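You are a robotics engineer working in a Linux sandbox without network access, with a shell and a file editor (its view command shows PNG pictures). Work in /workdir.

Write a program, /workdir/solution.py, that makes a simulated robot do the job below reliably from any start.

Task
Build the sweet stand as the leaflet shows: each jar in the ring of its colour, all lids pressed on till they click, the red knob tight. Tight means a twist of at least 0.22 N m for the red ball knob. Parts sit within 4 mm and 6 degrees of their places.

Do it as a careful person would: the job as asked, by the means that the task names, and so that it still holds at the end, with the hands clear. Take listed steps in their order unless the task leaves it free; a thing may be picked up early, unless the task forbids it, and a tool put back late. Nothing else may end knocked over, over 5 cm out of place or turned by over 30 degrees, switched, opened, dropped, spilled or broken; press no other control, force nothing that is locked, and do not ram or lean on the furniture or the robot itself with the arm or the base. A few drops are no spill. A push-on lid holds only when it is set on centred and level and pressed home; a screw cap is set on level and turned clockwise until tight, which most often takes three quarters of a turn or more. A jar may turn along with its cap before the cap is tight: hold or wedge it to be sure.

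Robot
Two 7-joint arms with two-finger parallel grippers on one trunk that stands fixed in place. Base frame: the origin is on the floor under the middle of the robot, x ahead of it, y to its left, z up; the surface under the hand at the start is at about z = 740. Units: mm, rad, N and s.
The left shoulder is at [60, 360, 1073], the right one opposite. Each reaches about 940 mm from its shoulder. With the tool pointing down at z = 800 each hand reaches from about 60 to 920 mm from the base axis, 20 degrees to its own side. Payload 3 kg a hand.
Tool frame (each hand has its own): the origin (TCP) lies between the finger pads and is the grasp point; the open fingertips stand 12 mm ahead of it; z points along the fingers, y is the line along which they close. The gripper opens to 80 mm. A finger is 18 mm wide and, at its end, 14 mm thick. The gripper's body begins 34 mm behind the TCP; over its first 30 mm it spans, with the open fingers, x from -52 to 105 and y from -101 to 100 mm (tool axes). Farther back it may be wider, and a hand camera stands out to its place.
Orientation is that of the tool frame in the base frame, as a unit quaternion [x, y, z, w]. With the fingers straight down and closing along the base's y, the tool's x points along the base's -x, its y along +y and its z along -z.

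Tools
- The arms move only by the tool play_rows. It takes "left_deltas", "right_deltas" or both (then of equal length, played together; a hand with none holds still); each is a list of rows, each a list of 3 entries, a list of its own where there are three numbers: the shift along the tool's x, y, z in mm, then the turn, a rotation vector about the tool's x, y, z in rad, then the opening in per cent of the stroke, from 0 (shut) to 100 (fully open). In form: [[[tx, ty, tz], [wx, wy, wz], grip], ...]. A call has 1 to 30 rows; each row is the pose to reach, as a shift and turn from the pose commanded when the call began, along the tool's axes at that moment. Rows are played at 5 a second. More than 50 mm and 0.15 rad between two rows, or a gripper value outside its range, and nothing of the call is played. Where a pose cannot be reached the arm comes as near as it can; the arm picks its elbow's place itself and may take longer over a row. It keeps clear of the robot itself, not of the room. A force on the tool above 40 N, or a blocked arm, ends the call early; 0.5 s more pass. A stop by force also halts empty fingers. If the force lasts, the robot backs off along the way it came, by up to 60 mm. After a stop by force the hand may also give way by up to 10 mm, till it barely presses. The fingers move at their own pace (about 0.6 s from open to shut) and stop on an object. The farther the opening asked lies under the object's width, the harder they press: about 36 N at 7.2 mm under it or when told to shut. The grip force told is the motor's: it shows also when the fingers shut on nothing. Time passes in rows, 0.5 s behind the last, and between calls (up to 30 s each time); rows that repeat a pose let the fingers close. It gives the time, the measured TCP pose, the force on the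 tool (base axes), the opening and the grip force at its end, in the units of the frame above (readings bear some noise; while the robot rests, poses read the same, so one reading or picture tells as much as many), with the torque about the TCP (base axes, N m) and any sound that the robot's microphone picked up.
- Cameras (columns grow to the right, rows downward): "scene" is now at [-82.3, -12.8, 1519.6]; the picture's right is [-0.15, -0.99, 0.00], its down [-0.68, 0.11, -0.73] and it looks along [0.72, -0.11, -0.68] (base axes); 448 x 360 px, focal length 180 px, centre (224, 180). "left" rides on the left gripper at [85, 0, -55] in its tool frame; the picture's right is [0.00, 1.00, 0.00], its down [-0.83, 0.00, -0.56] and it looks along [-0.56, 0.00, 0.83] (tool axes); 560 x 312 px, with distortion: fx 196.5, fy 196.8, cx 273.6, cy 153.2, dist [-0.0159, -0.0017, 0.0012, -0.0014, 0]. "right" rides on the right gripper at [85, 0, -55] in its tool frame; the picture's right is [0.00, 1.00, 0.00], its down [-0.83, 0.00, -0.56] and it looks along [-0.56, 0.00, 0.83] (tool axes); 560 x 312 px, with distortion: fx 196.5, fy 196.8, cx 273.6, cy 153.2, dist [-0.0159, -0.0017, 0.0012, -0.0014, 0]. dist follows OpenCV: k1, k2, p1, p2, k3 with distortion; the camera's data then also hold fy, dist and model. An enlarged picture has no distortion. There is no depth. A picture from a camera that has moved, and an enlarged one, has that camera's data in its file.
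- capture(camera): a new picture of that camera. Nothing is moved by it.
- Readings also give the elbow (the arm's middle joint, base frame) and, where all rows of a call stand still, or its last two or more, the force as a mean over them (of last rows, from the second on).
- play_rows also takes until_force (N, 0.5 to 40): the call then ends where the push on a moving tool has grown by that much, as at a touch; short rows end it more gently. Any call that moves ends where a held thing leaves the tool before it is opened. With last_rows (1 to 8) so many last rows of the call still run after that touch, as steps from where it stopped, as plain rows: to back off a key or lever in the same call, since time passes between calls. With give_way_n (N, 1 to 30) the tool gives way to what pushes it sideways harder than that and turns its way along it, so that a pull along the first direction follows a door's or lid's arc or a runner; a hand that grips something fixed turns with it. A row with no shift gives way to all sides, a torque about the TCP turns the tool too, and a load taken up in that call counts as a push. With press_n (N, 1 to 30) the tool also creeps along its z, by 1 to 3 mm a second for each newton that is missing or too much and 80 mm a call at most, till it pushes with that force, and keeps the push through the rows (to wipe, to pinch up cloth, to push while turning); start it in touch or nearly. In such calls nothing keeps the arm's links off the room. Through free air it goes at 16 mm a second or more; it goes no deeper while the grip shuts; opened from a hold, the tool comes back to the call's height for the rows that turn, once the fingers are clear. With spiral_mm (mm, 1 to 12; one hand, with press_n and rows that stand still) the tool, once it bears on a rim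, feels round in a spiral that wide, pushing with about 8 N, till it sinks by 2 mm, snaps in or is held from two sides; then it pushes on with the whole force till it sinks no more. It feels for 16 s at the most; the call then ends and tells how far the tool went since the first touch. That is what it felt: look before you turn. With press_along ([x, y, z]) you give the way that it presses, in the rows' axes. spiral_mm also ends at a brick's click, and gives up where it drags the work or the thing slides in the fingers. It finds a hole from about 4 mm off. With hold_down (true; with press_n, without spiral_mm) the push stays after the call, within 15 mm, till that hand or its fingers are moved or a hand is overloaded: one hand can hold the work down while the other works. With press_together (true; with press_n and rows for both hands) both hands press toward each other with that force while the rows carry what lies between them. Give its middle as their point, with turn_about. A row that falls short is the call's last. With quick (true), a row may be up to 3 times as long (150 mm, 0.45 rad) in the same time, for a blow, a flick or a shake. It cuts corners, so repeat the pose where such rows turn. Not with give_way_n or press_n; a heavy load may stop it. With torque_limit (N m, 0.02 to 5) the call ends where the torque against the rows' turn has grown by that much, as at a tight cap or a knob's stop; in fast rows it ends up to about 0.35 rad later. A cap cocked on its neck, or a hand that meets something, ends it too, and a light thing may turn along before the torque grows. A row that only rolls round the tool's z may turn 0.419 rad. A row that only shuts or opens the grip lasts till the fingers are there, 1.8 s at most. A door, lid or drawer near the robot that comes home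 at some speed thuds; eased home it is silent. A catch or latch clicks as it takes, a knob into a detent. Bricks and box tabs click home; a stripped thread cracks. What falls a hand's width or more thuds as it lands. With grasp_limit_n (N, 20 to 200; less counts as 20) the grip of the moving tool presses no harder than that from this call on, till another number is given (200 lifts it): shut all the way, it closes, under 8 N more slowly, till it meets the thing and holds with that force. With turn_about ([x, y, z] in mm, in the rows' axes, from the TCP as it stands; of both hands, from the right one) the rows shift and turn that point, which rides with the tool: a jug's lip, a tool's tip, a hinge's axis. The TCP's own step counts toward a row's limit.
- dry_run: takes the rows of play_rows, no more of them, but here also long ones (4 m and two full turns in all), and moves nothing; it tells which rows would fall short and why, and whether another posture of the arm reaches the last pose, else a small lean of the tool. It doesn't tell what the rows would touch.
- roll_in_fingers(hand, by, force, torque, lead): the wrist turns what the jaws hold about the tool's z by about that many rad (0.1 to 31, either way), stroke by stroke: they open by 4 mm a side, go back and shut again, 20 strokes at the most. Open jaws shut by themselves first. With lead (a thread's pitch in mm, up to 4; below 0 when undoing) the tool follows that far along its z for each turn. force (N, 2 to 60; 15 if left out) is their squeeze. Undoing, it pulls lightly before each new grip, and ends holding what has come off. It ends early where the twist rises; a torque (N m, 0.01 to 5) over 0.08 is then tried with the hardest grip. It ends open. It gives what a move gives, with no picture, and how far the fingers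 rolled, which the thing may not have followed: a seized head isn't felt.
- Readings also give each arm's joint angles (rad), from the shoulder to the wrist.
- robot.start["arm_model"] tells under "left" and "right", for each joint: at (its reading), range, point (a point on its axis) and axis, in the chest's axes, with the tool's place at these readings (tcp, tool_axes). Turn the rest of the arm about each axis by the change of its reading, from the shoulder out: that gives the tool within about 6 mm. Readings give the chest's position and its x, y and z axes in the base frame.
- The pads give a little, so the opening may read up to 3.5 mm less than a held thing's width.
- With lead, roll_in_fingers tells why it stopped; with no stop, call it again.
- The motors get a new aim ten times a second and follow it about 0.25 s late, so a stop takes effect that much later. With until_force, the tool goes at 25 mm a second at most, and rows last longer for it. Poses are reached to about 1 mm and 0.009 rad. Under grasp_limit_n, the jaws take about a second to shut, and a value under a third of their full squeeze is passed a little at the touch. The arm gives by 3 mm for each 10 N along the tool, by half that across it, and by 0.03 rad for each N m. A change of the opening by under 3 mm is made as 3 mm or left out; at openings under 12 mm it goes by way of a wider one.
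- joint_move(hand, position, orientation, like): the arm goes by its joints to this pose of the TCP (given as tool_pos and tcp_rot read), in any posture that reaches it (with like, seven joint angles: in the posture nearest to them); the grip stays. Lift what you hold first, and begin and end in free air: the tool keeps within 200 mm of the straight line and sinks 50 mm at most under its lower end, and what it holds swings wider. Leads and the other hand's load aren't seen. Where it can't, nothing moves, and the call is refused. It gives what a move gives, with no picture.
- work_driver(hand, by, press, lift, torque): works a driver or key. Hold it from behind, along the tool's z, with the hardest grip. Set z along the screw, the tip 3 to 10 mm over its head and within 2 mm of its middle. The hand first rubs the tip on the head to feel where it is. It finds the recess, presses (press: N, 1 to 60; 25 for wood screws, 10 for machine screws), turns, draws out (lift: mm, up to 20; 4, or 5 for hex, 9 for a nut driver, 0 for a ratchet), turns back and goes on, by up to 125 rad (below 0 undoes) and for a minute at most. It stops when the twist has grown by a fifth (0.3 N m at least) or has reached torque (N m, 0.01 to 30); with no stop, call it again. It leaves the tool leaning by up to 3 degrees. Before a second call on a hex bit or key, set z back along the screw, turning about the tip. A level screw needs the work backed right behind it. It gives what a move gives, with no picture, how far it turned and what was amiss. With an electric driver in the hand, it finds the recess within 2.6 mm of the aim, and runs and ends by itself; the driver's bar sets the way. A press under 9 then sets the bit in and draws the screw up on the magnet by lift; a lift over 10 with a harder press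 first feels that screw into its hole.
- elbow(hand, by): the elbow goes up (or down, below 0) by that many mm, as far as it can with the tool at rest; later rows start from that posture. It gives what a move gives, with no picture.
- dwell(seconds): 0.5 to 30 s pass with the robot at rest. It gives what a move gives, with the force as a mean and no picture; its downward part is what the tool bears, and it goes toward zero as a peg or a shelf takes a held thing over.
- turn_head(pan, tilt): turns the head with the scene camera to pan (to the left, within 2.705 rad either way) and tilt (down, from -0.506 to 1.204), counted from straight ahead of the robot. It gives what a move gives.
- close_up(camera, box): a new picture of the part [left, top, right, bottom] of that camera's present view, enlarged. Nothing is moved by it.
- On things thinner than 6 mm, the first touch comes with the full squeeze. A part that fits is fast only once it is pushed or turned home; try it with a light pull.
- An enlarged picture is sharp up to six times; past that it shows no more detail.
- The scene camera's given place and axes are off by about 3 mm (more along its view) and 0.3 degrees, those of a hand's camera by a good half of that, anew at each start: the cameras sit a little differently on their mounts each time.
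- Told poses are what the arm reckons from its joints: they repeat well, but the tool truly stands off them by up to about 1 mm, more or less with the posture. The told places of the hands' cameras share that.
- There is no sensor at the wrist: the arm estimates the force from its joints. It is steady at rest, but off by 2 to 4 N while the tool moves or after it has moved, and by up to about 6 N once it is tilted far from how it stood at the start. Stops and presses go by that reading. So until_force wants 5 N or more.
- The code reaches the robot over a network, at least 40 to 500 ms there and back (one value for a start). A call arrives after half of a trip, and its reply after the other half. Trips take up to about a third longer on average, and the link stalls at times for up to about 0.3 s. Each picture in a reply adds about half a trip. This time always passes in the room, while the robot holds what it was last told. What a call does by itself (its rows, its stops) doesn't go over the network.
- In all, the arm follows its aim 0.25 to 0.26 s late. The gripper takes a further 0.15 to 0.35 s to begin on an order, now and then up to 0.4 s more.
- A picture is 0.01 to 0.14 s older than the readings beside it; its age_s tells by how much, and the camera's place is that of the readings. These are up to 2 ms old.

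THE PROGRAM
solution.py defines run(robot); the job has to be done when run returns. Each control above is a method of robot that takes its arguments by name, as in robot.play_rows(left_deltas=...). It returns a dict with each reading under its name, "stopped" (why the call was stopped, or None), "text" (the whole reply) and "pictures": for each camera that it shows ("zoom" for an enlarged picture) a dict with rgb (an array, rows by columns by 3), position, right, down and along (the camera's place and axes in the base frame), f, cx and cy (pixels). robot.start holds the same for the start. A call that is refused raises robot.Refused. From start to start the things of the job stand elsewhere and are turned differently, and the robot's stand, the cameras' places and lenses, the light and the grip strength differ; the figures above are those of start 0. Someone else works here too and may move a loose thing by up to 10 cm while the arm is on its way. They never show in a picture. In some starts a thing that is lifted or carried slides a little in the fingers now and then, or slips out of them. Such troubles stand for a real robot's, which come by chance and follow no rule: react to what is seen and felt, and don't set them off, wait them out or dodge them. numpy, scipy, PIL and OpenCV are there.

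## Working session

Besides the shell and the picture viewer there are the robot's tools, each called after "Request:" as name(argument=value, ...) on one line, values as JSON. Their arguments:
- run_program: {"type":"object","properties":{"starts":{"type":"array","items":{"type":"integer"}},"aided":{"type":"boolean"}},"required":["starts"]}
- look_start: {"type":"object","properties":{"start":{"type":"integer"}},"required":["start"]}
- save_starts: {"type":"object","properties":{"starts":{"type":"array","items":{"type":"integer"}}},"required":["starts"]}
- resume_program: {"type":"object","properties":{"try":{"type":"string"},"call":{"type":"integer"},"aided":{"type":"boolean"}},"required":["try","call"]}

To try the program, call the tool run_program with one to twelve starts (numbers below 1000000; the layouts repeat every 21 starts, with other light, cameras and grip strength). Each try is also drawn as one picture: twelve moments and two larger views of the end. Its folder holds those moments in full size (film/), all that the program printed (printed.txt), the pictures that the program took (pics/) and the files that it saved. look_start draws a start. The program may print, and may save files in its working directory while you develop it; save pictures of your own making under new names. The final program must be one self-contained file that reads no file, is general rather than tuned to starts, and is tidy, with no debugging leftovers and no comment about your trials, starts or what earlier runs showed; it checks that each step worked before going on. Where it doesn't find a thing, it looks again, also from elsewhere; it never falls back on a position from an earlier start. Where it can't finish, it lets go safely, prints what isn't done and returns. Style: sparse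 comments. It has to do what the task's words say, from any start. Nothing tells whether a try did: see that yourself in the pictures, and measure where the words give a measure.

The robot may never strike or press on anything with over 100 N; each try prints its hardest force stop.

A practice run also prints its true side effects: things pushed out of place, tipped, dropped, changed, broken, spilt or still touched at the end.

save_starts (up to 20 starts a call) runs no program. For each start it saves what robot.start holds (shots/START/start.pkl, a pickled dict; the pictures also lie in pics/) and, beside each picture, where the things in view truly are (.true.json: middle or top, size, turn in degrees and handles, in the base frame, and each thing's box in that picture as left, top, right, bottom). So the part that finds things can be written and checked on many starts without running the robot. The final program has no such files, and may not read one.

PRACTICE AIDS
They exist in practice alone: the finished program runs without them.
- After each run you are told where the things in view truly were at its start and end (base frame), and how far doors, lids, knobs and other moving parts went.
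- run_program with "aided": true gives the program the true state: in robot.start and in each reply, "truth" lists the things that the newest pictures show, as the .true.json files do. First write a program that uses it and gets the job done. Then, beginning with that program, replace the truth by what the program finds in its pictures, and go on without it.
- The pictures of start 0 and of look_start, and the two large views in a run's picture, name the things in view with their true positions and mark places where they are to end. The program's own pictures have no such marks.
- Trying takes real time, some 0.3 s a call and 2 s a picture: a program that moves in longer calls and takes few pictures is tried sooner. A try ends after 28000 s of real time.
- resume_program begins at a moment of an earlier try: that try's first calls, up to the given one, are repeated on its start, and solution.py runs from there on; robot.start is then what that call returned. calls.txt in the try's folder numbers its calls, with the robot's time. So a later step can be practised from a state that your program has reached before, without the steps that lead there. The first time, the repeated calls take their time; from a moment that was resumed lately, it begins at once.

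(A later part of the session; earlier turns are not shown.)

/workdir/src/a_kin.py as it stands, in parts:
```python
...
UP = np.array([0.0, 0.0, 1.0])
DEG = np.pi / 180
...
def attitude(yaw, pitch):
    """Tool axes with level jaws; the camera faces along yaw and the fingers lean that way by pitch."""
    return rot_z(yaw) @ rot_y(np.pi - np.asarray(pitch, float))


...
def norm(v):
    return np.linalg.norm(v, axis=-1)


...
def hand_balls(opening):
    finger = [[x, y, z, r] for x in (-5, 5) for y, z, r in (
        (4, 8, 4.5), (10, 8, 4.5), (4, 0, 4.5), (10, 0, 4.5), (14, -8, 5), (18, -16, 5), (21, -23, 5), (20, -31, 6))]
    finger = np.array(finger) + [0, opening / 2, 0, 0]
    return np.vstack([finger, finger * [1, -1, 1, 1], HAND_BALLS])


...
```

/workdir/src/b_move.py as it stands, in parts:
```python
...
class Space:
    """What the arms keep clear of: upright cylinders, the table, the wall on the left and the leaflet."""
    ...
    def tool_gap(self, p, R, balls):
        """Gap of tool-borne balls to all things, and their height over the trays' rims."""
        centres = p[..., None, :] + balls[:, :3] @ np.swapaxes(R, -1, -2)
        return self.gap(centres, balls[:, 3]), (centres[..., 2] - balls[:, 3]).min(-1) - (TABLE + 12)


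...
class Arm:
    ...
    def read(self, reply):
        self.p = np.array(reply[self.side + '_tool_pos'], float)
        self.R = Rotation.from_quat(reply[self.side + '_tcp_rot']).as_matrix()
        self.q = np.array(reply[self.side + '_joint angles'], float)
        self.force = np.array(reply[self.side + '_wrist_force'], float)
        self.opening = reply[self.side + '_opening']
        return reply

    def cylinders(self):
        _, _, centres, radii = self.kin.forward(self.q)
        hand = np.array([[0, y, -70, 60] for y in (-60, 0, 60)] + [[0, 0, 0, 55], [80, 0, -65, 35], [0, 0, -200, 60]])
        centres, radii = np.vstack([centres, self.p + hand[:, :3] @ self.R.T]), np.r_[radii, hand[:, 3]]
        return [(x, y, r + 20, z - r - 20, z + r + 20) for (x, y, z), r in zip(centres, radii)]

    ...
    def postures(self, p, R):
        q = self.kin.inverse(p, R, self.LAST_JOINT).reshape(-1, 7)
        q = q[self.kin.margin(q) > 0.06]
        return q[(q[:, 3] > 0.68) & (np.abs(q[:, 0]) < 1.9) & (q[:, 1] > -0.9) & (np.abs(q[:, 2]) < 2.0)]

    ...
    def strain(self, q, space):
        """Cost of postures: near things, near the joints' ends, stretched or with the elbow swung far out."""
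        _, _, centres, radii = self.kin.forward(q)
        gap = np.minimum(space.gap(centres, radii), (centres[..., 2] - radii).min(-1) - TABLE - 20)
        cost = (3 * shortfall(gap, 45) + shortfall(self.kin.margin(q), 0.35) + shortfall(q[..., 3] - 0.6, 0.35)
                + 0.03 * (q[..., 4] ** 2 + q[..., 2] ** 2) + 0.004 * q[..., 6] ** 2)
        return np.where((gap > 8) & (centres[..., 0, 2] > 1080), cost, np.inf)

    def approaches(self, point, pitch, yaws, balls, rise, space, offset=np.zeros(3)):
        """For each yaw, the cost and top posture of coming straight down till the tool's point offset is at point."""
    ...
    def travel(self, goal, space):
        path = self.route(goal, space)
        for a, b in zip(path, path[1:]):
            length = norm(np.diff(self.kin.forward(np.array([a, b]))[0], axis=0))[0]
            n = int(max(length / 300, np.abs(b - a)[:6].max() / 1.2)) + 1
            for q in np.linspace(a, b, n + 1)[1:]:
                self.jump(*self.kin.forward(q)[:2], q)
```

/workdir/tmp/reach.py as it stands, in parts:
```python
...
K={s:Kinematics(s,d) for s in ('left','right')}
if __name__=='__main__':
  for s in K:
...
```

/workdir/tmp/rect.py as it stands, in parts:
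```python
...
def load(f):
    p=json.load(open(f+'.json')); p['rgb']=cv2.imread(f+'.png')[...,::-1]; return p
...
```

View /workdir/runs/009_start0/film.png

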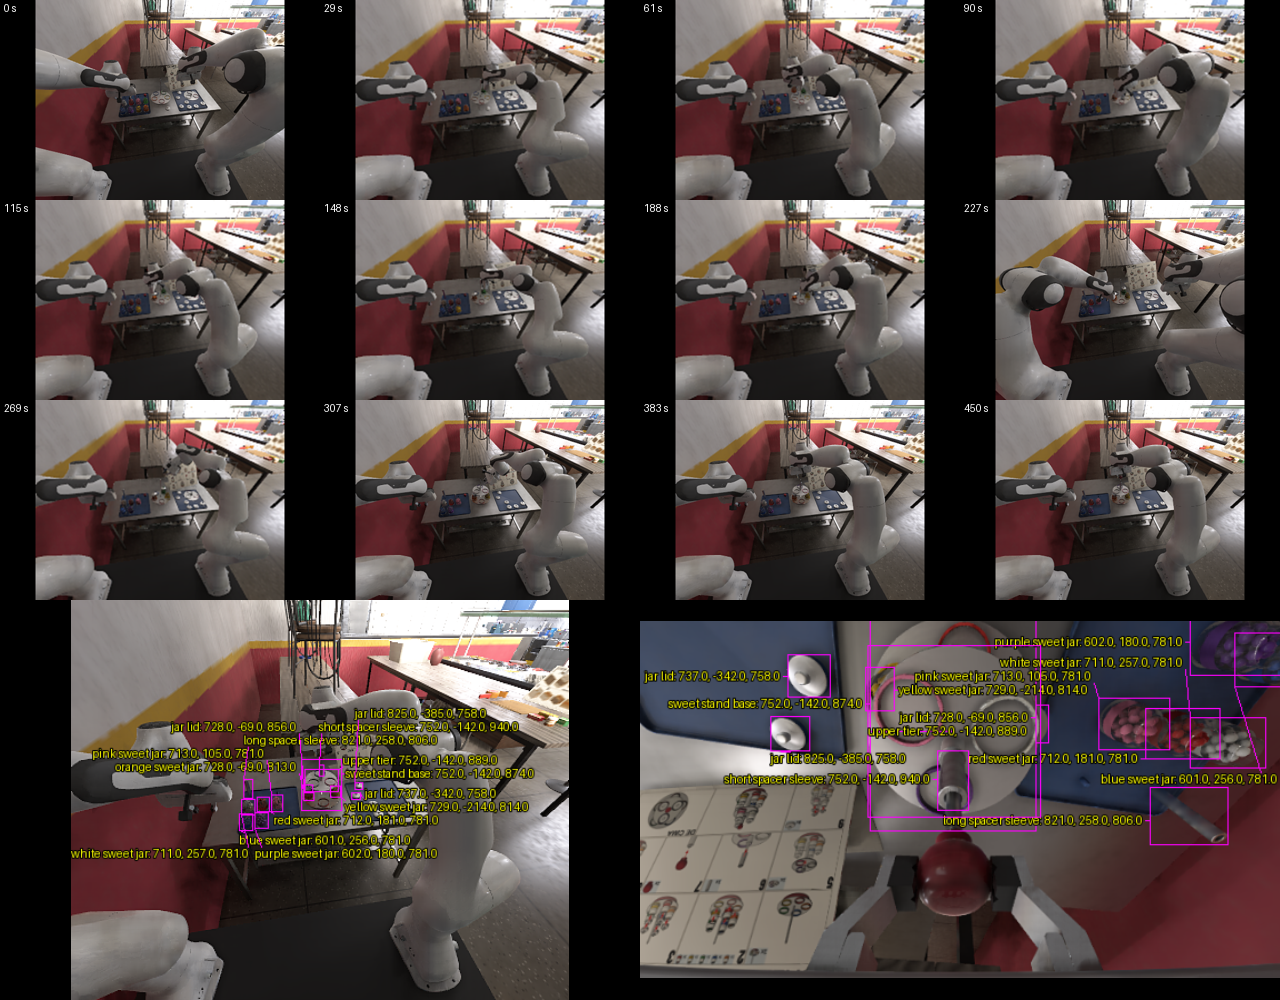

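```bash
cd /workdir && cat > tmp/far.py <<'E'
import json,pickle,sys,time
exec(open('/workdir/src/a_kin.py').read()+open('/workdir/src/b_move.py').read())
class Rb: pass
rb=Rb(); rb.start=pickle.load(open('/workdir/shots/0/start.pkl','rb'))
arm=Arm(rb,'right')
YAWS=np.arange(-180,180,5)*DEG
for (bx,by,yaw) in [(752,-142,0),(763,-138,3),(789,-195,4),(785,-189,-1),(790,-140,0)]:
    print('base',bx,by,round(np.hypot(bx-60,by+360)))
    ring=lambda a,r,z:np.array([bx+r*np.cos((a+yaw)*DEG),by+r*np.sin((a+yaw)*DEG),z])
    base=[(bx,by,112,740,784),(bx,by,5,740,1009)]
    jars=[(*ring(a,76,0)[:2],27,776,851) for a in (180,108,-36,-108)]
    top=base+[(bx,by,86,901,914),(bx,by,12,901,1001),(bx,by,16,1005,1037)]
    for name,pt,cyl,w,rise in [('blue jar',ring(36,76,846),base,50,40),('blue jar95',ring(36,76,846),base+jars,50,95),('blue lid',ring(36,76,863.5),base+jars,26,50),('purple jar',ring(0,52,976),top,50,60),('purple lid',ring(0,52,993.5),top,26,50)]:
        sp=Space(cyl,890+60); out=[]
        for th in (0,5,10,15,20,25,30):
            c,q=arm.approaches(pt,th*DEG,YAWS,hand_balls(w),rise,sp,6*UP)
            i=c.argmin(); R=attitude(YAWS[i],th*DEG)
            g=sp.tool_gap(pt-R[:,2]*6+np.linspace(0,rise,6)[:,None]*UP,R,hand_balls(w))[0].min()
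            out.append(f'{th}:{c[i]:.1f}/y{YAWS[i]/DEG:.0f}/g{g:.0f}/q4 {q[i][3]:.2f}' if np.isfinite(c[i]) else f'{th}:-')
        print('  ',name,' '.join(out))
print(arm.kin.limits)
E
python3 tmp/far.py
```

```text
base 752 -142 726
   blue jar 0:2.5/y5/g25/q4 0.72 5:2.3/y-5/g14/q4 0.95 10:2.4/y-75/g11/q4 0.69 15:1.9/y-70/g9/q4 0.73 20:1.2/y-70/g13/q4 0.74 25:0.8/y-70/g17/q4 0.71 30:0.7/y-65/g15/q4 0.85
   blue jar95 0:2.7/y5/g20/q4 0.69 5:2.3/y-5/g14/q4 0.92 10:3.0/y-70/g5/q4 0.68 15:1.9/y-70/g9/q4 0.69 20:1.9/y-65/g6/q4 0.80 25:1.2/y-65/g10/q4 0.82 30:0.7/y-65/g15/q4 0.82
   blue lid 0:1.2/y5/g25/q4 0.70 5:1.1/y0/g15/q4 0.93 10:2.5/y-70/g5/q4 0.72 15:1.6/y-70/g9/q4 0.74 20:1.1/y-70/g13/q4 0.72 25:0.8/y-70/g17/q4 0.70 30:0.6/y-65/g15/q4 0.84
   purple jar 0:0.9/y20/g13/q4 0.80 5:1.3/y5/g9/q4 1.04 10:1.9/y0/g5/q4 1.20 15:- 20:- 25:- 30:-
   purple lid 0:0.6/y0/g16/q4 0.77 5:0.8/y0/g12/q4 1.02 10:1.3/y0/g9/q4 1.19 15:1.9/y0/g5/q4 1.32 20:- 25:- 30:-
base 763 -138 737
   blue jar 0:- 5:2.4/y0/g15/q4 0.83 10:3.9/y0/g4/q4 1.00 15:- 20:2.5/y-60/g4/q4 0.78 25:1.6/y-60/g8/q4 0.81 30:1.0/y-60/g12/q4 0.83
   blue jar95 0:- 5:2.4/y0/g15/q4 0.79 10:3.9/y0/g4/q4 0.97 15:- 20:2.6/y-60/g4/q4 0.73 25:1.7/y-60/g8/q4 0.77 30:1.0/y-60/g12/q4 0.80
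   blue lid 0:- 5:1.2/y0/g16/q4 0.81 10:2.6/y5/g6/q4 1.01 15:- 20:2.5/y-60/g4/q4 0.77 25:1.6/y-60/g8/q4 0.80 30:1.0/y-60/g12/q4 0.82
   purple jar 0:- 5:1.2/y10/g9/q4 0.91 10:2.0/y5/g5/q4 1.11 15:- 20:- 25:- 30:-
   purple lid 0:- 5:0.8/y5/g12/q4 0.88 10:1.3/y5/g8/q4 1.09 15:2.0/y5/g5/q4 1.24 20:- 25:- 30:-
base 789 -195 747
   blue jar 0:- 5:2.5/y0/g15/q4 0.73 10:3.7/y5/g4/q4 0.94 15:- 20:2.3/y-60/g5/q4 0.75 25:1.5/y-60/g9/q4 0.80 30:0.8/y-60/g13/q4 0.83
   blue jar95 0:- 5:2.5/y0/g15/q4 0.68 10:3.7/y5/g4/q4 0.93 15:- 20:2.5/y-60/g5/q4 0.69 25:1.5/y-60/g9/q4 0.76 30:0.8/y-60/g13/q4 0.81
   blue lid 0:- 5:1.4/y0/g15/q4 0.74 10:2.3/y5/g6/q4 0.93 15:- 20:2.3/y-60/g5/q4 0.73 25:1.4/y-60/g9/q4 0.79 30:0.8/y-60/g13/q4 0.83
   purple jar 0:- 5:1.6/y10/g9/q4 0.74 10:2.0/y5/g5/q4 1.01 15:- 20:- 25:- 30:-
   purple lid 0:- 5:1.3/y5/g12/q4 0.70 10:1.3/y5/g8/q4 0.99 15:2.0/y5/g5/q4 1.16 20:- 25:- 30:-
base 785 -189 745
   blue jar 0:- 5:2.9/y-5/g15/q4 0.73 10:4.0/y0/g4/q4 0.94 15:- 20:- 25:- 30:1.8/y-60/g7/q4 0.83
   blue jar95 0:- 5:2.9/y-5/g15/q4 0.69 10:4.0/y0/g4/q4 0.91 15:- 20:- 25:- 30:1.8/y-60/g7/q4 0.80
   blue lid 0:- 5:1.6/y-5/g15/q4 0.72 10:2.5/y0/g6/q4 0.93 15:- 20:- 25:- 30:1.8/y-60/g7/q4 0.83
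   purple jar 0:- 5:1.4/y5/g9/q4 0.80 10:2.0/y0/g5/q4 1.04 15:- 20:- 25:- 30:-
   purple lid 0:- 5:1.1/y0/g12/q4 0.77 10:1.3/y0/g8/q4 1.02 15:2.0/y0/g5/q4 1.18 20:- 25:- 30:-
base 790 -140 762
   blue jar 0:- 5:- 10:- 15:- 20:- 25:- 30:-
   blue jar95 0:- 5:- 10:- 15:- 20:- 25:- 30:-
   blue lid 0:- 5:- 10:3.4/y0/g6/q4 0.69 15:- 20:- 25:- 30:-
   purple jar 0:- 5:- 10:2.1/y0/g5/q4 0.83 15:- 20:- 25:- 30:-
   purple lid 0:- 5:- 10:1.5/y0/g9/q4 0.80 15:1.9/y0/g5/q4 1.03 20:- 25:- 30:-
[[-2.86234  2.86234]
 [-1.72788  1.72788]
 [-2.86234  2.86234]
 [ 0.10472  3.03687]
 [-2.86234  2.86234]
 [-0.57596  3.12414]
 [-3.64774  2.07694]]
```

```bash
cd /workdir && cat > exp3.py <<'E'

import pickle
CAM=np.array([85.,0,-55])
def run(robot):
    L,R=Arm(robot,'left'),Arm(robot,'right'); data=[]
    def snap(arm,label,box):
        o=robot.close_up(camera=arm.side,box=box)
        data.append(dict(label=label,side=arm.side,p=arm.p,R=arm.R,q=arm.q,opening=arm.opening,pic=o['pictures']['zoom'],truth=o.get('truth')))
    T=robot.capture(camera='scene')['truth']; data.append(dict(label='truth',truth=T,start={k:{a:b for a,b in v.items() if a!='rgb'} for k,v in robot.start['pictures'].items()}))
    B=np.array([t for t in T if t['name'].startswith('sweet')][0]['centre'][:2])
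    def space(arm): return Space([(750,-170,60,740,1012),(850,250,100,740,880)]+(L if arm is R else R).cylinders(),890)
    def goto(arm,p,Rm):
        q=arm.postures(p,Rm); sp=space(arm)
        if not len(q): print('unreachable',arm.side,p); return False
        c=arm.strain(q,sp)+0.05*norm(q-arm.q); arm.travel(q[c.argmin()],sp); return True
    def park(arm): goto(arm,np.array([430,300 if arm is L else -480,1080.]),attitude(0.,0.))
    for a in (L,R): snap(a,'open',[134,156,414,312])
    z=[[0,0,0],[0,0,0],0]; o=robot.play_rows(left_deltas=[z]*2,right_deltas=[z]*2); L.read(o); R.read(o)
    for a in (L,R): snap(a,'shut',[194,197,354,286])
    z=[[0,0,0],[0,0,0],100]; o=robot.play_rows(left_deltas=[z]*2,right_deltas=[z]*2); L.read(o); R.read(o)
    park(R)
    for arm,eyes in ((L,[(660,330,180),(800,230,180),(660,120,180),(790,30,170)]),(R,[(660,-560,180),(800,-440,180),(660,-310,180),(790,-130,-170),(640,-50,-170)])):
        for x,y,yaw in eyes:
            Rm=attitude(yaw*DEG,-24*DEG)
            if goto(arm,np.array([x,y,1180.])-Rm@CAM,Rm): snap(arm,'survey',[82,0,466,214])
        if arm is L: park(L)
    for yaw,pitch,d in ((120,-10,330),(50,0,330),(-10,5,300),(-70,0,330),(-130,-10,330)):
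        Rm=attitude(yaw*DEG,pitch*DEG); ax=Rm@np.array([-np.sin(24*DEG),0,np.cos(24*DEG)])
        if goto(R,np.r_[B,790]-ax*(d+40)-Rm@CAM,Rm): snap(R,'base',[134,40,414,196])
    pickle.dump(data,open('data.pkl','wb'))
E
cat src/a_kin.py src/b_move.py exp3.py > solution.py
cat > tmp/mock.py <<'E'
import pickle,sys,json,numpy as np
src=open(sys.argv[1]).read(); G={}; exec(src,G)
from scipy.spatial.transform import Rotation
class Robot:
    class Refused(Exception): pass
    def __init__(s,n):
        s.start=pickle.load(open(f'/workdir/shots/{n}/start.pkl','rb')); s.st=dict(s.start); s.T=json.load(open(f'/workdir/shots/{n}/pics/000_scene.true.json'))
        if isinstance(s.T,dict): s.T=s.T[[k for k in s.T if isinstance(s.T[k],list)][0]]
        s.n=0
    def capture(s,camera): return dict(truth=s.T,pictures={camera:s.start['pictures'][camera]})
    def close_up(s,camera,box): return dict(truth=s.T,pictures=dict(zoom={}))
    def play_rows(s,**k): return s.st
    def joint_move(s,hand,position,orientation,like):
        s.n+=1
        s.st=dict(s.st); s.st[hand+'_tool_pos']=position; s.st[hand+'_tcp_rot']=orientation; s.st[hand+'_joint angles']=like; print(hand,np.round(position),np.round(like,2)); return s.st
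import os; os.chdir('/tmp')
for n in sys.argv[2:]:
    r=Robot(n); G['run'](r); print('moves',r.n)
E
time python3 tmp/mock.py solution.py 0 8
```

```text
right [ 430. -480. 1080.] [-0.19 -0.5  -0.12  2.54 -0.06  1.1  -0.26]
left [ 605.  330. 1095.] [ 0.17 -0.2  -0.11  2.37 -0.09  0.55 -3.02]
left [ 745.  230. 1095.] [ 0.21  0.24 -0.01  1.82 -0.13  0.67 -2.86]
left [ 605.  120. 1095.] [ 0.36 -0.04  0.08  2.18 -0.29  0.64 -2.5 ]
left [ 736.   40. 1095.] [ 0.42  0.41  0.05  1.58 -0.2   0.76 -2.74]
left [ 605.  193. 1120.] [ 0.22 -0.07  0.09  2.08 -0.06  0.94 -1.32]
left [ 430.  300. 1080.] [ 0.03 -0.55  0.12  2.58  0.07  1.11  0.1 ]
right [ 605. -560. 1095.] [ 0.97 -0.35 -1.3   2.23 -0.31  0.62 -3.3 ]
right [ 671. -508. 1172.] [ 0.38 -0.06 -0.6   2.05 -0.13  0.64 -3.3 ]
right [ 745. -440. 1095.] [-0.21  0.22  0.09  1.86  0.05  0.65 -3.3 ]
right [ 605. -310. 1095.] [-0.02 -0.2   0.11  2.37 -0.03  0.55 -3.02]
right [ 736. -140. 1095.] [ 0.22  0.29  0.11  1.76 -0.15  0.68 -2.9 ]
right [ 586.  -60. 1095.] [-0.28 -0.02  0.82  2.15 -0.22  0.62 -2.62]
right [ 760. -155. 1080.] [ 0.17  0.58  0.23  1.23 -0.31  1.32 -1.66]
right [ 710. -192. 1073.] [ 0.25  0.38  0.    1.54 -0.    1.22 -0.62]
right [ 678. -129. 1040.] [ 0.48  0.32 -0.12  1.74 -0.01  1.01  0.54]
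right [ 730.  -80. 1073.] [ 0.49  0.6  -0.13  1.21  0.08  1.34  1.58]
right [ 721. -122. 1116.] [-0.07  0.6   0.65  1.21 -0.44  1.49 -1.1 ]
right [ 762. -130. 1080.] [-0.46  0.9   1.22  1.3  -0.79  1.31 -3.34]
moves 19
right [ 430. -480. 1080.] [-0.19 -0.5  -0.12  2.55 -0.06  1.09 -0.26]
left [ 605.  330. 1095.] [ 0.17 -0.2  -0.12  2.38 -0.09  0.55 -3.02]
left [ 745.  230. 1095.] [ 0.21  0.24 -0.01  1.82 -0.13  0.67 -2.86]
left [ 605.  120. 1095.] [ 0.36 -0.04  0.08  2.18 -0.29  0.64 -2.5 ]
left [ 736.   40. 1095.] [ 0.41  0.41  0.05  1.58 -0.2   0.76 -2.74]
left [ 605.  193. 1120.] [ 0.22 -0.07  0.09  2.08 -0.06  0.93 -1.32]
left [ 430.  300. 1080.] [ 0.03 -0.55  0.12  2.58  0.07  1.11  0.1 ]
right [ 605. -560. 1095.] [ 0.97 -0.34 -1.3   2.24 -0.31  0.62 -3.3 ]
right [ 671. -508. 1172.] [ 0.38 -0.06 -0.6   2.05 -0.13  0.64 -3.3 ]
right [ 745. -440. 1095.] [-0.2   0.22  0.09  1.86  0.05  0.65 -3.3 ]
right [ 605. -310. 1095.] [-0.02 -0.2   0.12  2.37 -0.03  0.55 -3.02]
right [ 736. -140. 1095.] [ 0.22  0.29  0.11  1.76 -0.14  0.68 -2.9 ]
right [ 586.  -60. 1095.] [-0.32 -0.02  0.85  2.15 -0.22  0.62 -2.62]
right [ 797. -208. 1080.] [ 0.17  0.67  0.13  1.08 -0.25  1.35 -1.78]
right [ 747. -245. 1073.] [ 0.15  0.47  0.03  1.4  -0.01  1.26 -0.7 ]
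right [ 715. -182. 1040.] [ 0.31  0.38 -0.04  1.65 -0.03  1.03  0.46]
right [ 767. -133. 1073.] [ 0.38  0.67 -0.12  1.08  0.07  1.39  1.5 ]
right [ 758. -175. 1116.] [-0.13  0.7   0.69  1.07 -0.51  1.54 -1.18]
right [ 799. -183. 1080.] [-0.49  1.15  1.48  1.12 -1.11  1.51 -3.38]
moves 19
real	0m1.818s
user	0m1.680s
sys	0m0.219s
```

Request:
run_program(starts=[1,2,4,7,9,10], aided=true)

```text
start 1: the program ran to its end; ended at 63 s after 41 calls; force stops 0; side effects: none; picture: runs/010_start1/film.png
truly, at the start (base frame, mm): sweet stand base middle [778.0, -209.0, 874.0], turned -93.0 degrees; red sweet jar middle [718.0, 141.0, 781.0], turned 105.0 degrees; yellow sweet jar middle [604.0, 70.0, 781.0], turned 24.0 degrees; green sweet jar middle [765.0, -11.0, 781.0], turned 89.0 degrees; blue sweet jar middle [611.0, 222.0, 781.0], turned 10.0 degrees; orange sweet jar middle [601.0, -6.0, 781.0], turned 86.0 degrees; pink sweet jar middle [714.0, 65.0, 781.0], turned -177.0 degrees; purple sweet jar middle [608.0, 146.0, 781.0], turned -115.0 degrees; white sweet jar middle [721.0, 217.0, 781.0], turned 173.0 degrees; long spacer sleeve middle [831.0, 212.0, 806.0], turned -3.0 degrees; short spacer sleeve middle [811.0, 116.0, 774.0], turned -52.0 degrees; upper tier middle [777.0, -557.0, 764.0], turned -90.0 degrees; jar lid middle [595.0, -386.0, 758.0], turned 0.0 degrees; jar lid middle [675.0, -386.0, 758.0], turned 0.0 degrees; jar lid middle [755.0, -386.0, 758.0], turned 0.0 degrees; jar lid middle [842.0, -397.0, 758.0], turned 54.0 degrees
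truly, at the end (base frame, mm): sweet stand base middle [778.0, -209.0, 874.0], turned -93.0 degrees; red sweet jar middle [718.0, 141.0, 781.0], turned 105.0 degrees; yellow sweet jar middle [604.0, 70.0, 781.0], turned 24.0 degrees; green sweet jar middle [765.0, -11.0, 781.0], turned 89.0 degrees; blue sweet jar middle [611.0, 222.0, 781.0], turned 10.0 degrees; orange sweet jar middle [601.0, -6.0, 781.0], turned 86.0 degrees; pink sweet jar middle [714.0, 65.0, 781.0], turned -177.0 degrees; purple sweet jar middle [608.0, 146.0, 781.0], turned -115.0 degrees; white sweet jar middle [721.0, 217.0, 781.0], turned 173.0 degrees; long spacer sleeve middle [831.0, 212.0, 806.0], turned -3.0 degrees; short spacer sleeve middle [811.0, 116.0, 774.0], turned -52.0 degrees; upper tier middle [777.0, -557.0, 764.0], turned -90.0 degrees; jar lid middle [595.0, -386.0, 758.0], turned 0.0 degrees; jar lid middle [675.0, -386.0, 758.0], turned 0.0 degrees; jar lid middle [755.0, -386.0, 758.0], turned 0.0 degrees; jar lid middle [842.0, -397.0, 758.0], turned 54.0 degrees

start 2: the program ran to its end; ended at 55 s after 40 calls; force stops 0; side effects: none; picture: runs/010_start2/film.png
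truly, at the start (base frame, mm): sweet stand base middle [723.0, -204.0, 874.0], turned -91.0 degrees; red sweet jar middle [820.0, 140.0, 781.0], turned 105.0 degrees; yellow sweet jar middle [611.0, 70.0, 781.0], turned 24.0 degrees; green sweet jar middle [719.0, -9.0, 781.0], turned 11.0 degrees; blue sweet jar middle [616.0, 222.0, 781.0], turned 11.0 degrees; orange sweet jar middle [609.0, -6.0, 781.0], turned 87.0 degrees; pink sweet jar middle [693.0, 119.0, 781.0], turned -174.0 degrees; purple sweet jar middle [614.0, 146.0, 781.0], turned -114.0 degrees; white sweet jar middle [726.0, 219.0, 781.0], turned 174.0 degrees; long spacer sleeve middle [836.0, 216.0, 806.0], turned -2.0 degrees; short spacer sleeve middle [789.0, 66.0, 774.0], turned -152.0 degrees; upper tier middle [774.0, -569.0, 764.0], turned -94.0 degrees; jar lid middle [561.0, -131.0, 754.0], turned 91.0 degrees; jar lid middle [643.0, -387.0, 758.0], turned -113.0 degrees; jar lid middle [764.0, -397.0, 758.0], turned -4.0 degrees; jar lid middle [844.0, -402.0, 758.0], turned -4.0 degrees
truly, at the end (base frame, mm): sweet stand base middle [723.0, -204.0, 874.0], turned -91.0 degrees; red sweet jar middle [820.0, 140.0, 781.0], turned 105.0 degrees; yellow sweet jar middle [611.0, 70.0, 781.0], turned 24.0 degrees; green sweet jar middle [719.0, -9.0, 781.0], turned 11.0 degrees; blue sweet jar middle [616.0, 222.0, 781.0], turned 11.0 degrees; orange sweet jar middle [609.0, -6.0, 781.0], turned 87.0 degrees; pink sweet jar middle [693.0, 119.0, 781.0], turned -174.0 degrees; purple sweet jar middle [614.0, 146.0, 781.0], turned -114.0 degrees; white sweet jar middle [726.0, 219.0, 781.0], turned 174.0 degrees; long spacer sleeve middle [836.0, 216.0, 806.0], turned -2.0 degrees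; short spacer sleeve middle [789.0, 66.0, 774.0], turned -152.0 degrees; upper tier middle [774.0, -569.0, 764.0], turned -94.0 degrees; jar lid middle [561.0, -131.0, 754.0], turned 91.0 degrees; jar lid middle [643.0, -387.0, 758.0], turned -113.0 degrees; jar lid middle [764.0, -397.0, 758.0], turned -4.0 degrees; jar lid middle [844.0, -402.0, 758.0], turned -4.0 degrees

start 4: the program ran to its end; ended at 64 s after 40 calls; force stops 0; side effects: none; picture: runs/010_start4/film.png
truly, at the start (base frame, mm): sweet stand base middle [767.0, -153.0, 874.0], turned -90.0 degrees; red sweet jar middle [730.0, 197.0, 781.0], turned 109.0 degrees; yellow sweet jar middle [623.0, 118.0, 781.0], turned 28.0 degrees; green sweet jar middle [827.0, 188.0, 781.0], turned 58.0 degrees; blue sweet jar middle [618.0, 270.0, 781.0], turned 14.0 degrees; orange sweet jar middle [625.0, 42.0, 781.0], turned 90.0 degrees; pink sweet jar middle [746.0, 63.0, 781.0], turned -73.0 degrees; purple sweet jar middle [620.0, 194.0, 781.0], turned -111.0 degrees; white sweet jar middle [728.0, 273.0, 781.0], turned 177.0 degrees; long spacer sleeve middle [838.0, 277.0, 806.0], turned 2.0 degrees; short spacer sleeve middle [843.0, 125.0, 774.0], turned 2.0 degrees; upper tier middle [771.0, -507.0, 764.0], turned -88.0 degrees; jar lid middle [583.0, -343.0, 758.0], turned 2.0 degrees; jar lid middle [663.0, -340.0, 758.0], turned 2.0 degrees; jar lid middle [743.0, -337.0, 758.0], turned 2.0 degrees; jar lid middle [823.0, -334.0, 758.0], turned 2.0 degrees
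truly, at the end (base frame, mm): sweet stand base middle [767.0, -153.0, 874.0], turned -90.0 degrees; red sweet jar middle [730.0, 197.0, 781.0], turned 109.0 degrees; yellow sweet jar middle [623.0, 118.0, 781.0], turned 28.0 degrees; green sweet jar middle [827.0, 188.0, 781.0], turned 58.0 degrees; blue sweet jar middle [618.0, 270.0, 781.0], turned 14.0 degrees; orange sweet jar middle [625.0, 42.0, 781.0], turned 90.0 degrees; pink sweet jar middle [746.0, 63.0, 781.0], turned -73.0 degrees; purple sweet jar middle [620.0, 194.0, 781.0], turned -111.0 degrees; white sweet jar middle [728.0, 273.0, 781.0], turned 177.0 degrees; long spacer sleeve middle [838.0, 277.0, 806.0], turned 2.0 degrees; short spacer sleeve middle [843.0, 125.0, 774.0], turned 2.0 degrees; upper tier middle [771.0, -507.0, 764.0], turned -88.0 degrees; jar lid middle [583.0, -343.0, 758.0], turned 2.0 degrees; jar lid middle [663.0, -340.0, 758.0], turned 2.0 degrees; jar lid middle [743.0, -337.0, 758.0], turned 2.0 degrees; jar lid middle [823.0, -334.0, 758.0], turned 2.0 degrees

start 7: the program ran to its end; ended at 59 s after 40 calls; force stops 0; side effects: none; picture: runs/010_start7/film.png
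truly, at the start (base frame, mm): sweet stand base middle [757.0, -191.0, 874.0], turned -86.0 degrees; red sweet jar middle [717.0, 147.0, 781.0], turned 107.0 degrees; yellow sweet jar middle [560.0, -94.0, 777.0], turned -6.0 degrees; green sweet jar middle [716.0, -5.0, 781.0], turned 12.0 degrees; blue sweet jar middle [591.0, 203.0, 781.0], turned 9.0 degrees; orange sweet jar middle [606.0, -4.0, 781.0], turned 88.0 degrees; pink sweet jar middle [716.0, 71.0, 781.0], turned -175.0 degrees; purple sweet jar middle [621.0, 103.0, 781.0], turned 99.0 degrees; white sweet jar middle [718.0, 223.0, 781.0], turned 175.0 degrees; long spacer sleeve middle [828.0, 222.0, 806.0], turned 0.0 degrees; short spacer sleeve middle [826.0, 17.0, 774.0], turned 123.0 degrees; upper tier middle [778.0, -571.0, 764.0], turned -91.0 degrees; jar lid middle [581.0, -286.0, 754.0], turned 22.0 degrees; jar lid middle [680.0, -398.0, 758.0], turned -1.0 degrees; jar lid middle [760.0, -400.0, 758.0], turned -1.0 degrees; jar lid middle [840.0, -402.0, 758.0], turned -1.0 degrees
truly, at the end (base frame, mm): sweet stand base middle [757.0, -191.0, 874.0], turned -86.0 degrees; red sweet jar middle [717.0, 147.0, 781.0], turned 107.0 degrees; yellow sweet jar middle [560.0, -94.0, 777.0], turned -6.0 degrees; green sweet jar middle [716.0, -5.0, 781.0], turned 12.0 degrees; blue sweet jar middle [591.0, 203.0, 781.0], turned 9.0 degrees; orange sweet jar middle [606.0, -4.0, 781.0], turned 88.0 degrees; pink sweet jar middle [716.0, 71.0, 781.0], turned -175.0 degrees; purple sweet jar middle [621.0, 103.0, 781.0], turned 99.0 degrees; white sweet jar middle [718.0, 223.0, 781.0], turned 175.0 degrees; long spacer sleeve middle [828.0, 222.0, 806.0], turned 0.0 degrees; short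 spacer sleeve middle [826.0, 17.0, 774.0], turned 123.0 degrees; upper tier middle [778.0, -571.0, 764.0], turned -91.0 degrees; jar lid middle [581.0, -286.0, 754.0], turned 22.0 degrees; jar lid middle [680.0, -398.0, 758.0], turned -1.0 degrees; jar lid middle [760.0, -400.0, 758.0], turned -1.0 degrees; jar lid middle [840.0, -402.0, 758.0], turned -1.0 degrees

start 9: the program ran to its end; ended at 67 s after 40 calls; force stops 0; side effects: none; picture: runs/010_start9/film.png
truly, at the start (base frame, mm): sweet stand base middle [763.0, -138.0, 874.0], turned -87.0 degrees; red sweet jar middle [719.0, 218.0, 781.0], turned 107.0 degrees; yellow sweet jar middle [629.0, 110.0, 781.0], turned 92.0 degrees; green sweet jar middle [719.0, 66.0, 781.0], turned 13.0 degrees; blue sweet jar middle [609.0, 294.0, 781.0], turned 12.0 degrees; orange sweet jar middle [585.0, -129.0, 777.0], turned -100.0 degrees; pink sweet jar middle [719.0, 142.0, 781.0], turned -175.0 degrees; purple sweet jar middle [609.0, 218.0, 781.0], turned -112.0 degrees; white sweet jar middle [719.0, 294.0, 781.0], turned 175.0 degrees; long spacer sleeve middle [829.0, 293.0, 806.0], turned 0.0 degrees; short spacer sleeve middle [825.0, 90.0, 774.0], turned 0.0 degrees; upper tier middle [788.0, -500.0, 764.0], turned -85.0 degrees; jar lid middle [593.0, -345.0, 758.0], turned 5.0 degrees; jar lid middle [672.0, -338.0, 758.0], turned 5.0 degrees; jar lid middle [753.0, -349.0, 758.0], turned -107.0 degrees; jar lid middle [832.0, -325.0, 758.0], turned 5.0 degrees
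truly, at the end (base frame, mm): sweet stand base middle [763.0, -138.0, 874.0], turned -87.0 degrees; red sweet jar middle [719.0, 218.0, 781.0], turned 107.0 degrees; yellow sweet jar middle [629.0, 110.0, 781.0], turned 92.0 degrees; green sweet jar middle [719.0, 66.0, 781.0], turned 13.0 degrees; blue sweet jar middle [609.0, 294.0, 781.0], turned 12.0 degrees; orange sweet jar middle [585.0, -129.0, 777.0], turned -100.0 degrees; pink sweet jar middle [719.0, 142.0, 781.0], turned -175.0 degrees; purple sweet jar middle [609.0, 218.0, 781.0], turned -112.0 degrees; white sweet jar middle [719.0, 294.0, 781.0], turned 175.0 degrees; long spacer sleeve middle [829.0, 293.0, 806.0], turned 0.0 degrees; short spacer sleeve middle [825.0, 90.0, 774.0], turned 0.0 degrees; upper tier middle [788.0, -500.0, 764.0], turned -85.0 degrees; jar lid middle [593.0, -345.0, 758.0], turned 5.0 degrees; jar lid middle [672.0, -338.0, 758.0], turned 5.0 degrees; jar lid middle [753.0, -349.0, 758.0], turned -107.0 degrees; jar lid middle [832.0, -325.0, 758.0], turned 5.0 degrees

start 10: the program ran to its end; ended at 57 s after 40 calls; force stops 0; side effects: none; picture: runs/010_start10/film.png
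truly, at the start (base frame, mm): sweet stand base middle [768.0, -216.0, 874.0], turned -89.0 degrees; red sweet jar middle [686.0, 138.0, 781.0], turned -89.0 degrees; yellow sweet jar middle [605.0, 62.0, 781.0], turned 26.0 degrees; green sweet jar middle [715.0, -14.0, 781.0], turned 13.0 degrees; blue sweet jar middle [683.0, 221.0, 781.0], turned -93.0 degrees; orange sweet jar middle [557.0, -226.0, 777.0], turned -60.0 degrees; pink sweet jar middle [715.0, 62.0, 781.0], turned -175.0 degrees; purple sweet jar middle [589.0, 224.0, 781.0], turned 88.0 degrees; white sweet jar middle [820.0, 144.0, 781.0], turned -115.0 degrees; long spacer sleeve middle [825.0, 214.0, 806.0], turned 0.0 degrees; short spacer sleeve middle [829.0, 267.0, 770.0], turned 35.0 degrees; upper tier middle [764.0, -566.0, 764.0], turned -90.0 degrees; jar lid middle [587.0, -122.0, 754.0], turned -141.0 degrees; jar lid middle [598.0, -389.0, 758.0], turned 70.0 degrees; jar lid middle [731.0, -432.0, 758.0], turned -87.0 degrees; jar lid middle [798.0, -434.0, 758.0], turned 90.0 degrees
truly, at the end (base frame, mm): sweet stand base middle [768.0, -216.0, 874.0], turned -89.0 degrees; red sweet jar middle [686.0, 138.0, 781.0], turned -89.0 degrees; yellow sweet jar middle [605.0, 62.0, 781.0], turned 26.0 degrees; green sweet jar middle [715.0, -14.0, 781.0], turned 13.0 degrees; blue sweet jar middle [683.0, 221.0, 781.0], turned -93.0 degrees; orange sweet jar middle [557.0, -226.0, 777.0], turned -60.0 degrees; pink sweet jar middle [715.0, 62.0, 781.0], turned -175.0 degrees; purple sweet jar middle [589.0, 224.0, 781.0], turned 88.0 degrees; white sweet jar middle [820.0, 144.0, 781.0], turned -115.0 degrees; long spacer sleeve middle [825.0, 214.0, 806.0], turned 0.0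 degrees; short spacer sleeve middle [829.0, 267.0, 770.0], turned 35.0 degrees; upper tier middle [764.0, -566.0, 764.0], turned -90.0 degrees; jar lid middle [587.0, -122.0, 754.0], turned -141.0 degrees; jar lid middle [598.0, -389.0, 758.0], turned 70.0 degrees; jar lid middle [731.0, -432.0, 758.0], turned -87.0 degrees; jar lid middle [798.0, -434.0, 758.0], turned 90.0 degrees
```

```bash
cd /workdir; ls -la --time-style=full-iso runs/ runs/010*
```

```text
runs/:
total 64
drwxr-xr-x 16 agent agent 4096 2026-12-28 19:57:19.569400810 +0000 .
drwxr-xr-x  8 agent agent 4096 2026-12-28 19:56:03.309400810 +0000 ..
drwxr-xr-x  3 agent agent 4096 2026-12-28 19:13:20.393400810 +0000 002_start1
drwxr-xr-x  4 agent agent 4096 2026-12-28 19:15:12.061400810 +0000 003_start0
drwxr-xr-x  4 agent agent 4096 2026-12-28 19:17:44.713400810 +0000 004_start0
drwxr-xr-x  4 agent agent 4096 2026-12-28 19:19:24.889400810 +0000 005_start7
drwxr-xr-x  4 agent agent 4096 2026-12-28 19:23:12.229400810 +0000 006_start0
drwxr-xr-x  4 agent agent 4096 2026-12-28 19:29:43.589400810 +0000 007_start0
drwxr-xr-x  4 agent agent 4096 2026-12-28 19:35:08.485400810 +0000 008_start0
drwxr-xr-x  4 agent agent 4096 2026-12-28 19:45:17.557400810 +0000 009_start0
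drwxr-xr-x  4 agent agent 4096 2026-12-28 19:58:12.393400810 +0000 010_start1
drwxr-xr-x  4 agent agent 4096 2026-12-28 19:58:27.925400810 +0000 010_start10
drwxr-xr-x  4 agent agent 4096 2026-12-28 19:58:07.105400810 +0000 010_start2
drwxr-xr-x  4 agent agent 4096 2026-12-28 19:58:31.073400810 +0000 010_start4
drwxr-xr-x  4 agent agent 4096 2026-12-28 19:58:07.509400810 +0000 010_start7
drwxr-xr-x  4 agent agent 4096 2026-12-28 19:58:14.073400810 +0000 010_start9

runs/010_start1:
total 10748
drwxr-xr-x  4 agent agent    4096 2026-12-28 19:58:12.393400810 +0000 .
drwxr-xr-x 16 agent agent    4096 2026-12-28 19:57:19.569400810 +0000 ..
-rw-r--r--  1 agent agent     803 1970-01-01 00:00:00.000000000 +0000 calls.txt
-rw-r--r--  1 agent agent 9492228 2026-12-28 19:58:05.449400810 +0000 data.pkl
drwxr-xr-x  2 agent agent    4096 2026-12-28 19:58:12.369400810 +0000 film
-rw-r--r--  1 agent agent 1466582 1970-01-01 00:00:00.000000000 +0000 film.png
drwxr-xr-x  2 agent agent    4096 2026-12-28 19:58:05.425609764 +0000 pics
-rw-r--r--  1 agent agent       0 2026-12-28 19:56:58.354928581 +0000 printed.txt
-rw-r--r--  1 agent agent   16391 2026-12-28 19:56:57.935277089 +0000 solution.py

runs/010_start10:
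total 10708
drwxr-xr-x  4 agent agent    4096 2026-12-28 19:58:27.925400810 +0000 .
drwxr-xr-x 16 agent agent    4096 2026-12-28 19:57:19.569400810 +0000 ..
-rw-r--r--  1 agent agent     782 1970-01-01 00:00:00.000000000 +0000 calls.txt
-rw-r--r--  1 agent agent 9492228 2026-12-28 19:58:21.305400810 +0000 data.pkl
drwxr-xr-x  2 agent agent    4096 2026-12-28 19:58:27.905400810 +0000 film
-rw-r--r--  1 agent agent 1428900 1970-01-01 00:00:00.000000000 +0000 film.png
drwxr-xr-x  2 agent agent    4096 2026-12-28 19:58:21.269648074 +0000 pics
-rw-r--r--  1 agent agent       0 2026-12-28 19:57:19.961653614 +0000 printed.txt
-rw-r--r--  1 agent agent   16391 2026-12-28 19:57:19.574797707 +0000 solution.py

runs/010_start2:
total 10640
drwxr-xr-x  4 agent agent    4096 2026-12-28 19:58:07.105400810 +0000 .
drwxr-xr-x 16 agent agent    4096 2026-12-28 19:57:19.569400810 +0000 ..
-rw-r--r--  1 agent agent     782 1970-01-01 00:00:00.000000000 +0000 calls.txt
-rw-r--r--  1 agent agent 9492228 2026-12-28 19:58:00.101400810 +0000 data.pkl
drwxr-xr-x  2 agent agent    4096 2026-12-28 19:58:07.081400810 +0000 film
-rw-r--r--  1 agent agent 1359429 1970-01-01 00:00:00.000000000 +0000 film.png
drwxr-xr-x  2 agent agent    4096 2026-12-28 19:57:59.929400810 +0000 pics
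-rw-r--r--  1 agent agent       0 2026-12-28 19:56:58.210671379 +0000 printed.txt
-rw-r--r--  1 agent agent   16391 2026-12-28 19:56:57.815215306 +0000 solution.py

runs/010_start4:
total 10712
drwxr-xr-x  4 agent agent    4096 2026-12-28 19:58:31.073400810 +0000 .
drwxr-xr-x 16 agent agent    4096 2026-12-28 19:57:19.569400810 +0000 ..
-rw-r--r--  1 agent agent     782 1970-01-01 00:00:00.000000000 +0000 calls.txt
-rw-r--r--  1 agent agent 9492228 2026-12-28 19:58:24.493400810 +0000 data.pkl
drwxr-xr-x  2 agent agent    4096 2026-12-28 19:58:31.041400810 +0000 film
-rw-r--r--  1 agent agent 1431973 1970-01-01 00:00:00.000000000 +0000 film.png
drwxr-xr-x  2 agent agent    4096 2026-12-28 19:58:24.455330978 +0000 pics
-rw-r--r--  1 agent agent       0 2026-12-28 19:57:19.255864657 +0000 printed.txt
-rw-r--r--  1 agent agent   16391 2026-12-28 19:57:18.872665856 +0000 solution.py

runs/010_start7:
total 10832
drwxr-xr-x  4 agent agent    4096 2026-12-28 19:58:07.509400810 +0000 .
drwxr-xr-x 16 agent agent    4096 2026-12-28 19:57:19.569400810 +0000 ..
-rw-r--r--  1 agent agent     782 1970-01-01 00:00:00.000000000 +0000 calls.txt
-rw-r--r--  1 agent agent 9492228 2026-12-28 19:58:00.985400810 +0000 data.pkl
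drwxr-xr-x  2 agent agent    4096 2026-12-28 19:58:07.481400810 +0000 film
-rw-r--r--  1 agent agent 1553777 1970-01-01 00:00:00.000000000 +0000 film.png
drwxr-xr-x  2 agent agent    4096 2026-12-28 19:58:00.940633750 +0000 pics
-rw-r--r--  1 agent agent       0 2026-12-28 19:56:58.354928581 +0000 printed.txt
-rw-r--r--  1 agent agent   16391 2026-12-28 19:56:57.922991924 +0000 solution.py

runs/010_start9:
total 10712
drwxr-xr-x  4 agent agent    4096 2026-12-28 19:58:14.073400810 +0000 .
drwxr-xr-x 16 agent agent    4096 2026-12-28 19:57:19.569400810 +0000 ..
-rw-r--r--  1 agent agent     782 1970-01-01 00:00:00.000000000 +0000 calls.txt
-rw-r--r--  1 agent agent 9492228 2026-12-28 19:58:07.041400810 +0000 data.pkl
drwxr-xr-x  2 agent agent    4096 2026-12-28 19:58:14.053400810 +0000 film
-rw-r--r--  1 agent agent 1432793 1970-01-01 00:00:00.000000000 +0000 film.png
drwxr-xr-x  2 agent agent    4096 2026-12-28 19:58:07.002887921 +0000 pics
-rw-r--r--  1 agent agent       0 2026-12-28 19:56:58.118217593 +0000 printed.txt
-rw-r--r--  1 agent agent   16391 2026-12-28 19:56:57.705099755 +0000 solution.py
```

```bash
cd /workdir && cat > tmp/show.py <<'E'
import pickle,sys,cv2,numpy as np
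def mont(ims,n,out,labels=None):
    ims=[np.ascontiguousarray(i) for i in ims]
    if labels:
        for i,l in zip(ims,labels): cv2.putText(i,str(l),(4,14),0,0.45,(0,255,0),1)
    H=max(i.shape[0] for i in ims);W=max(i.shape[1] for i in ims)
    ims=[cv2.copyMakeBorder(i,0,H-i.shape[0],0,W-i.shape[1],0) for i in ims]
    while len(ims)%n: ims.append(np.zeros_like(ims[0]))
    cv2.imwrite(out,np.vstack([np.hstack(ims[i:i+n]) for i in range(0,len(ims),n)])[...,::-1])
if __name__=='__main__':
    ims=[];ls=[]
    for f in sys.argv[3:]:
        for k,d in enumerate(pickle.load(open(f'/workdir/runs/{f}/data.pkl','rb'))):
            if any(d['label'].startswith(a) for a in sys.argv[2].split(',')): ims.append(d['pic']['rgb'].copy()); ls.append(f'{f} {k} {d["label"]}')
    mont(ims,int(sys.argv[1]),'/workdir/tmp/m.png',ls)
E
python3 tmp/show.py 3 survey 010_start2 010_start10; cp tmp/m.png tmp/m2.png;  python3 tmp/show.py 3 shut 010_start{1,2,4,7,9,10}
```

```text
(no output)
```

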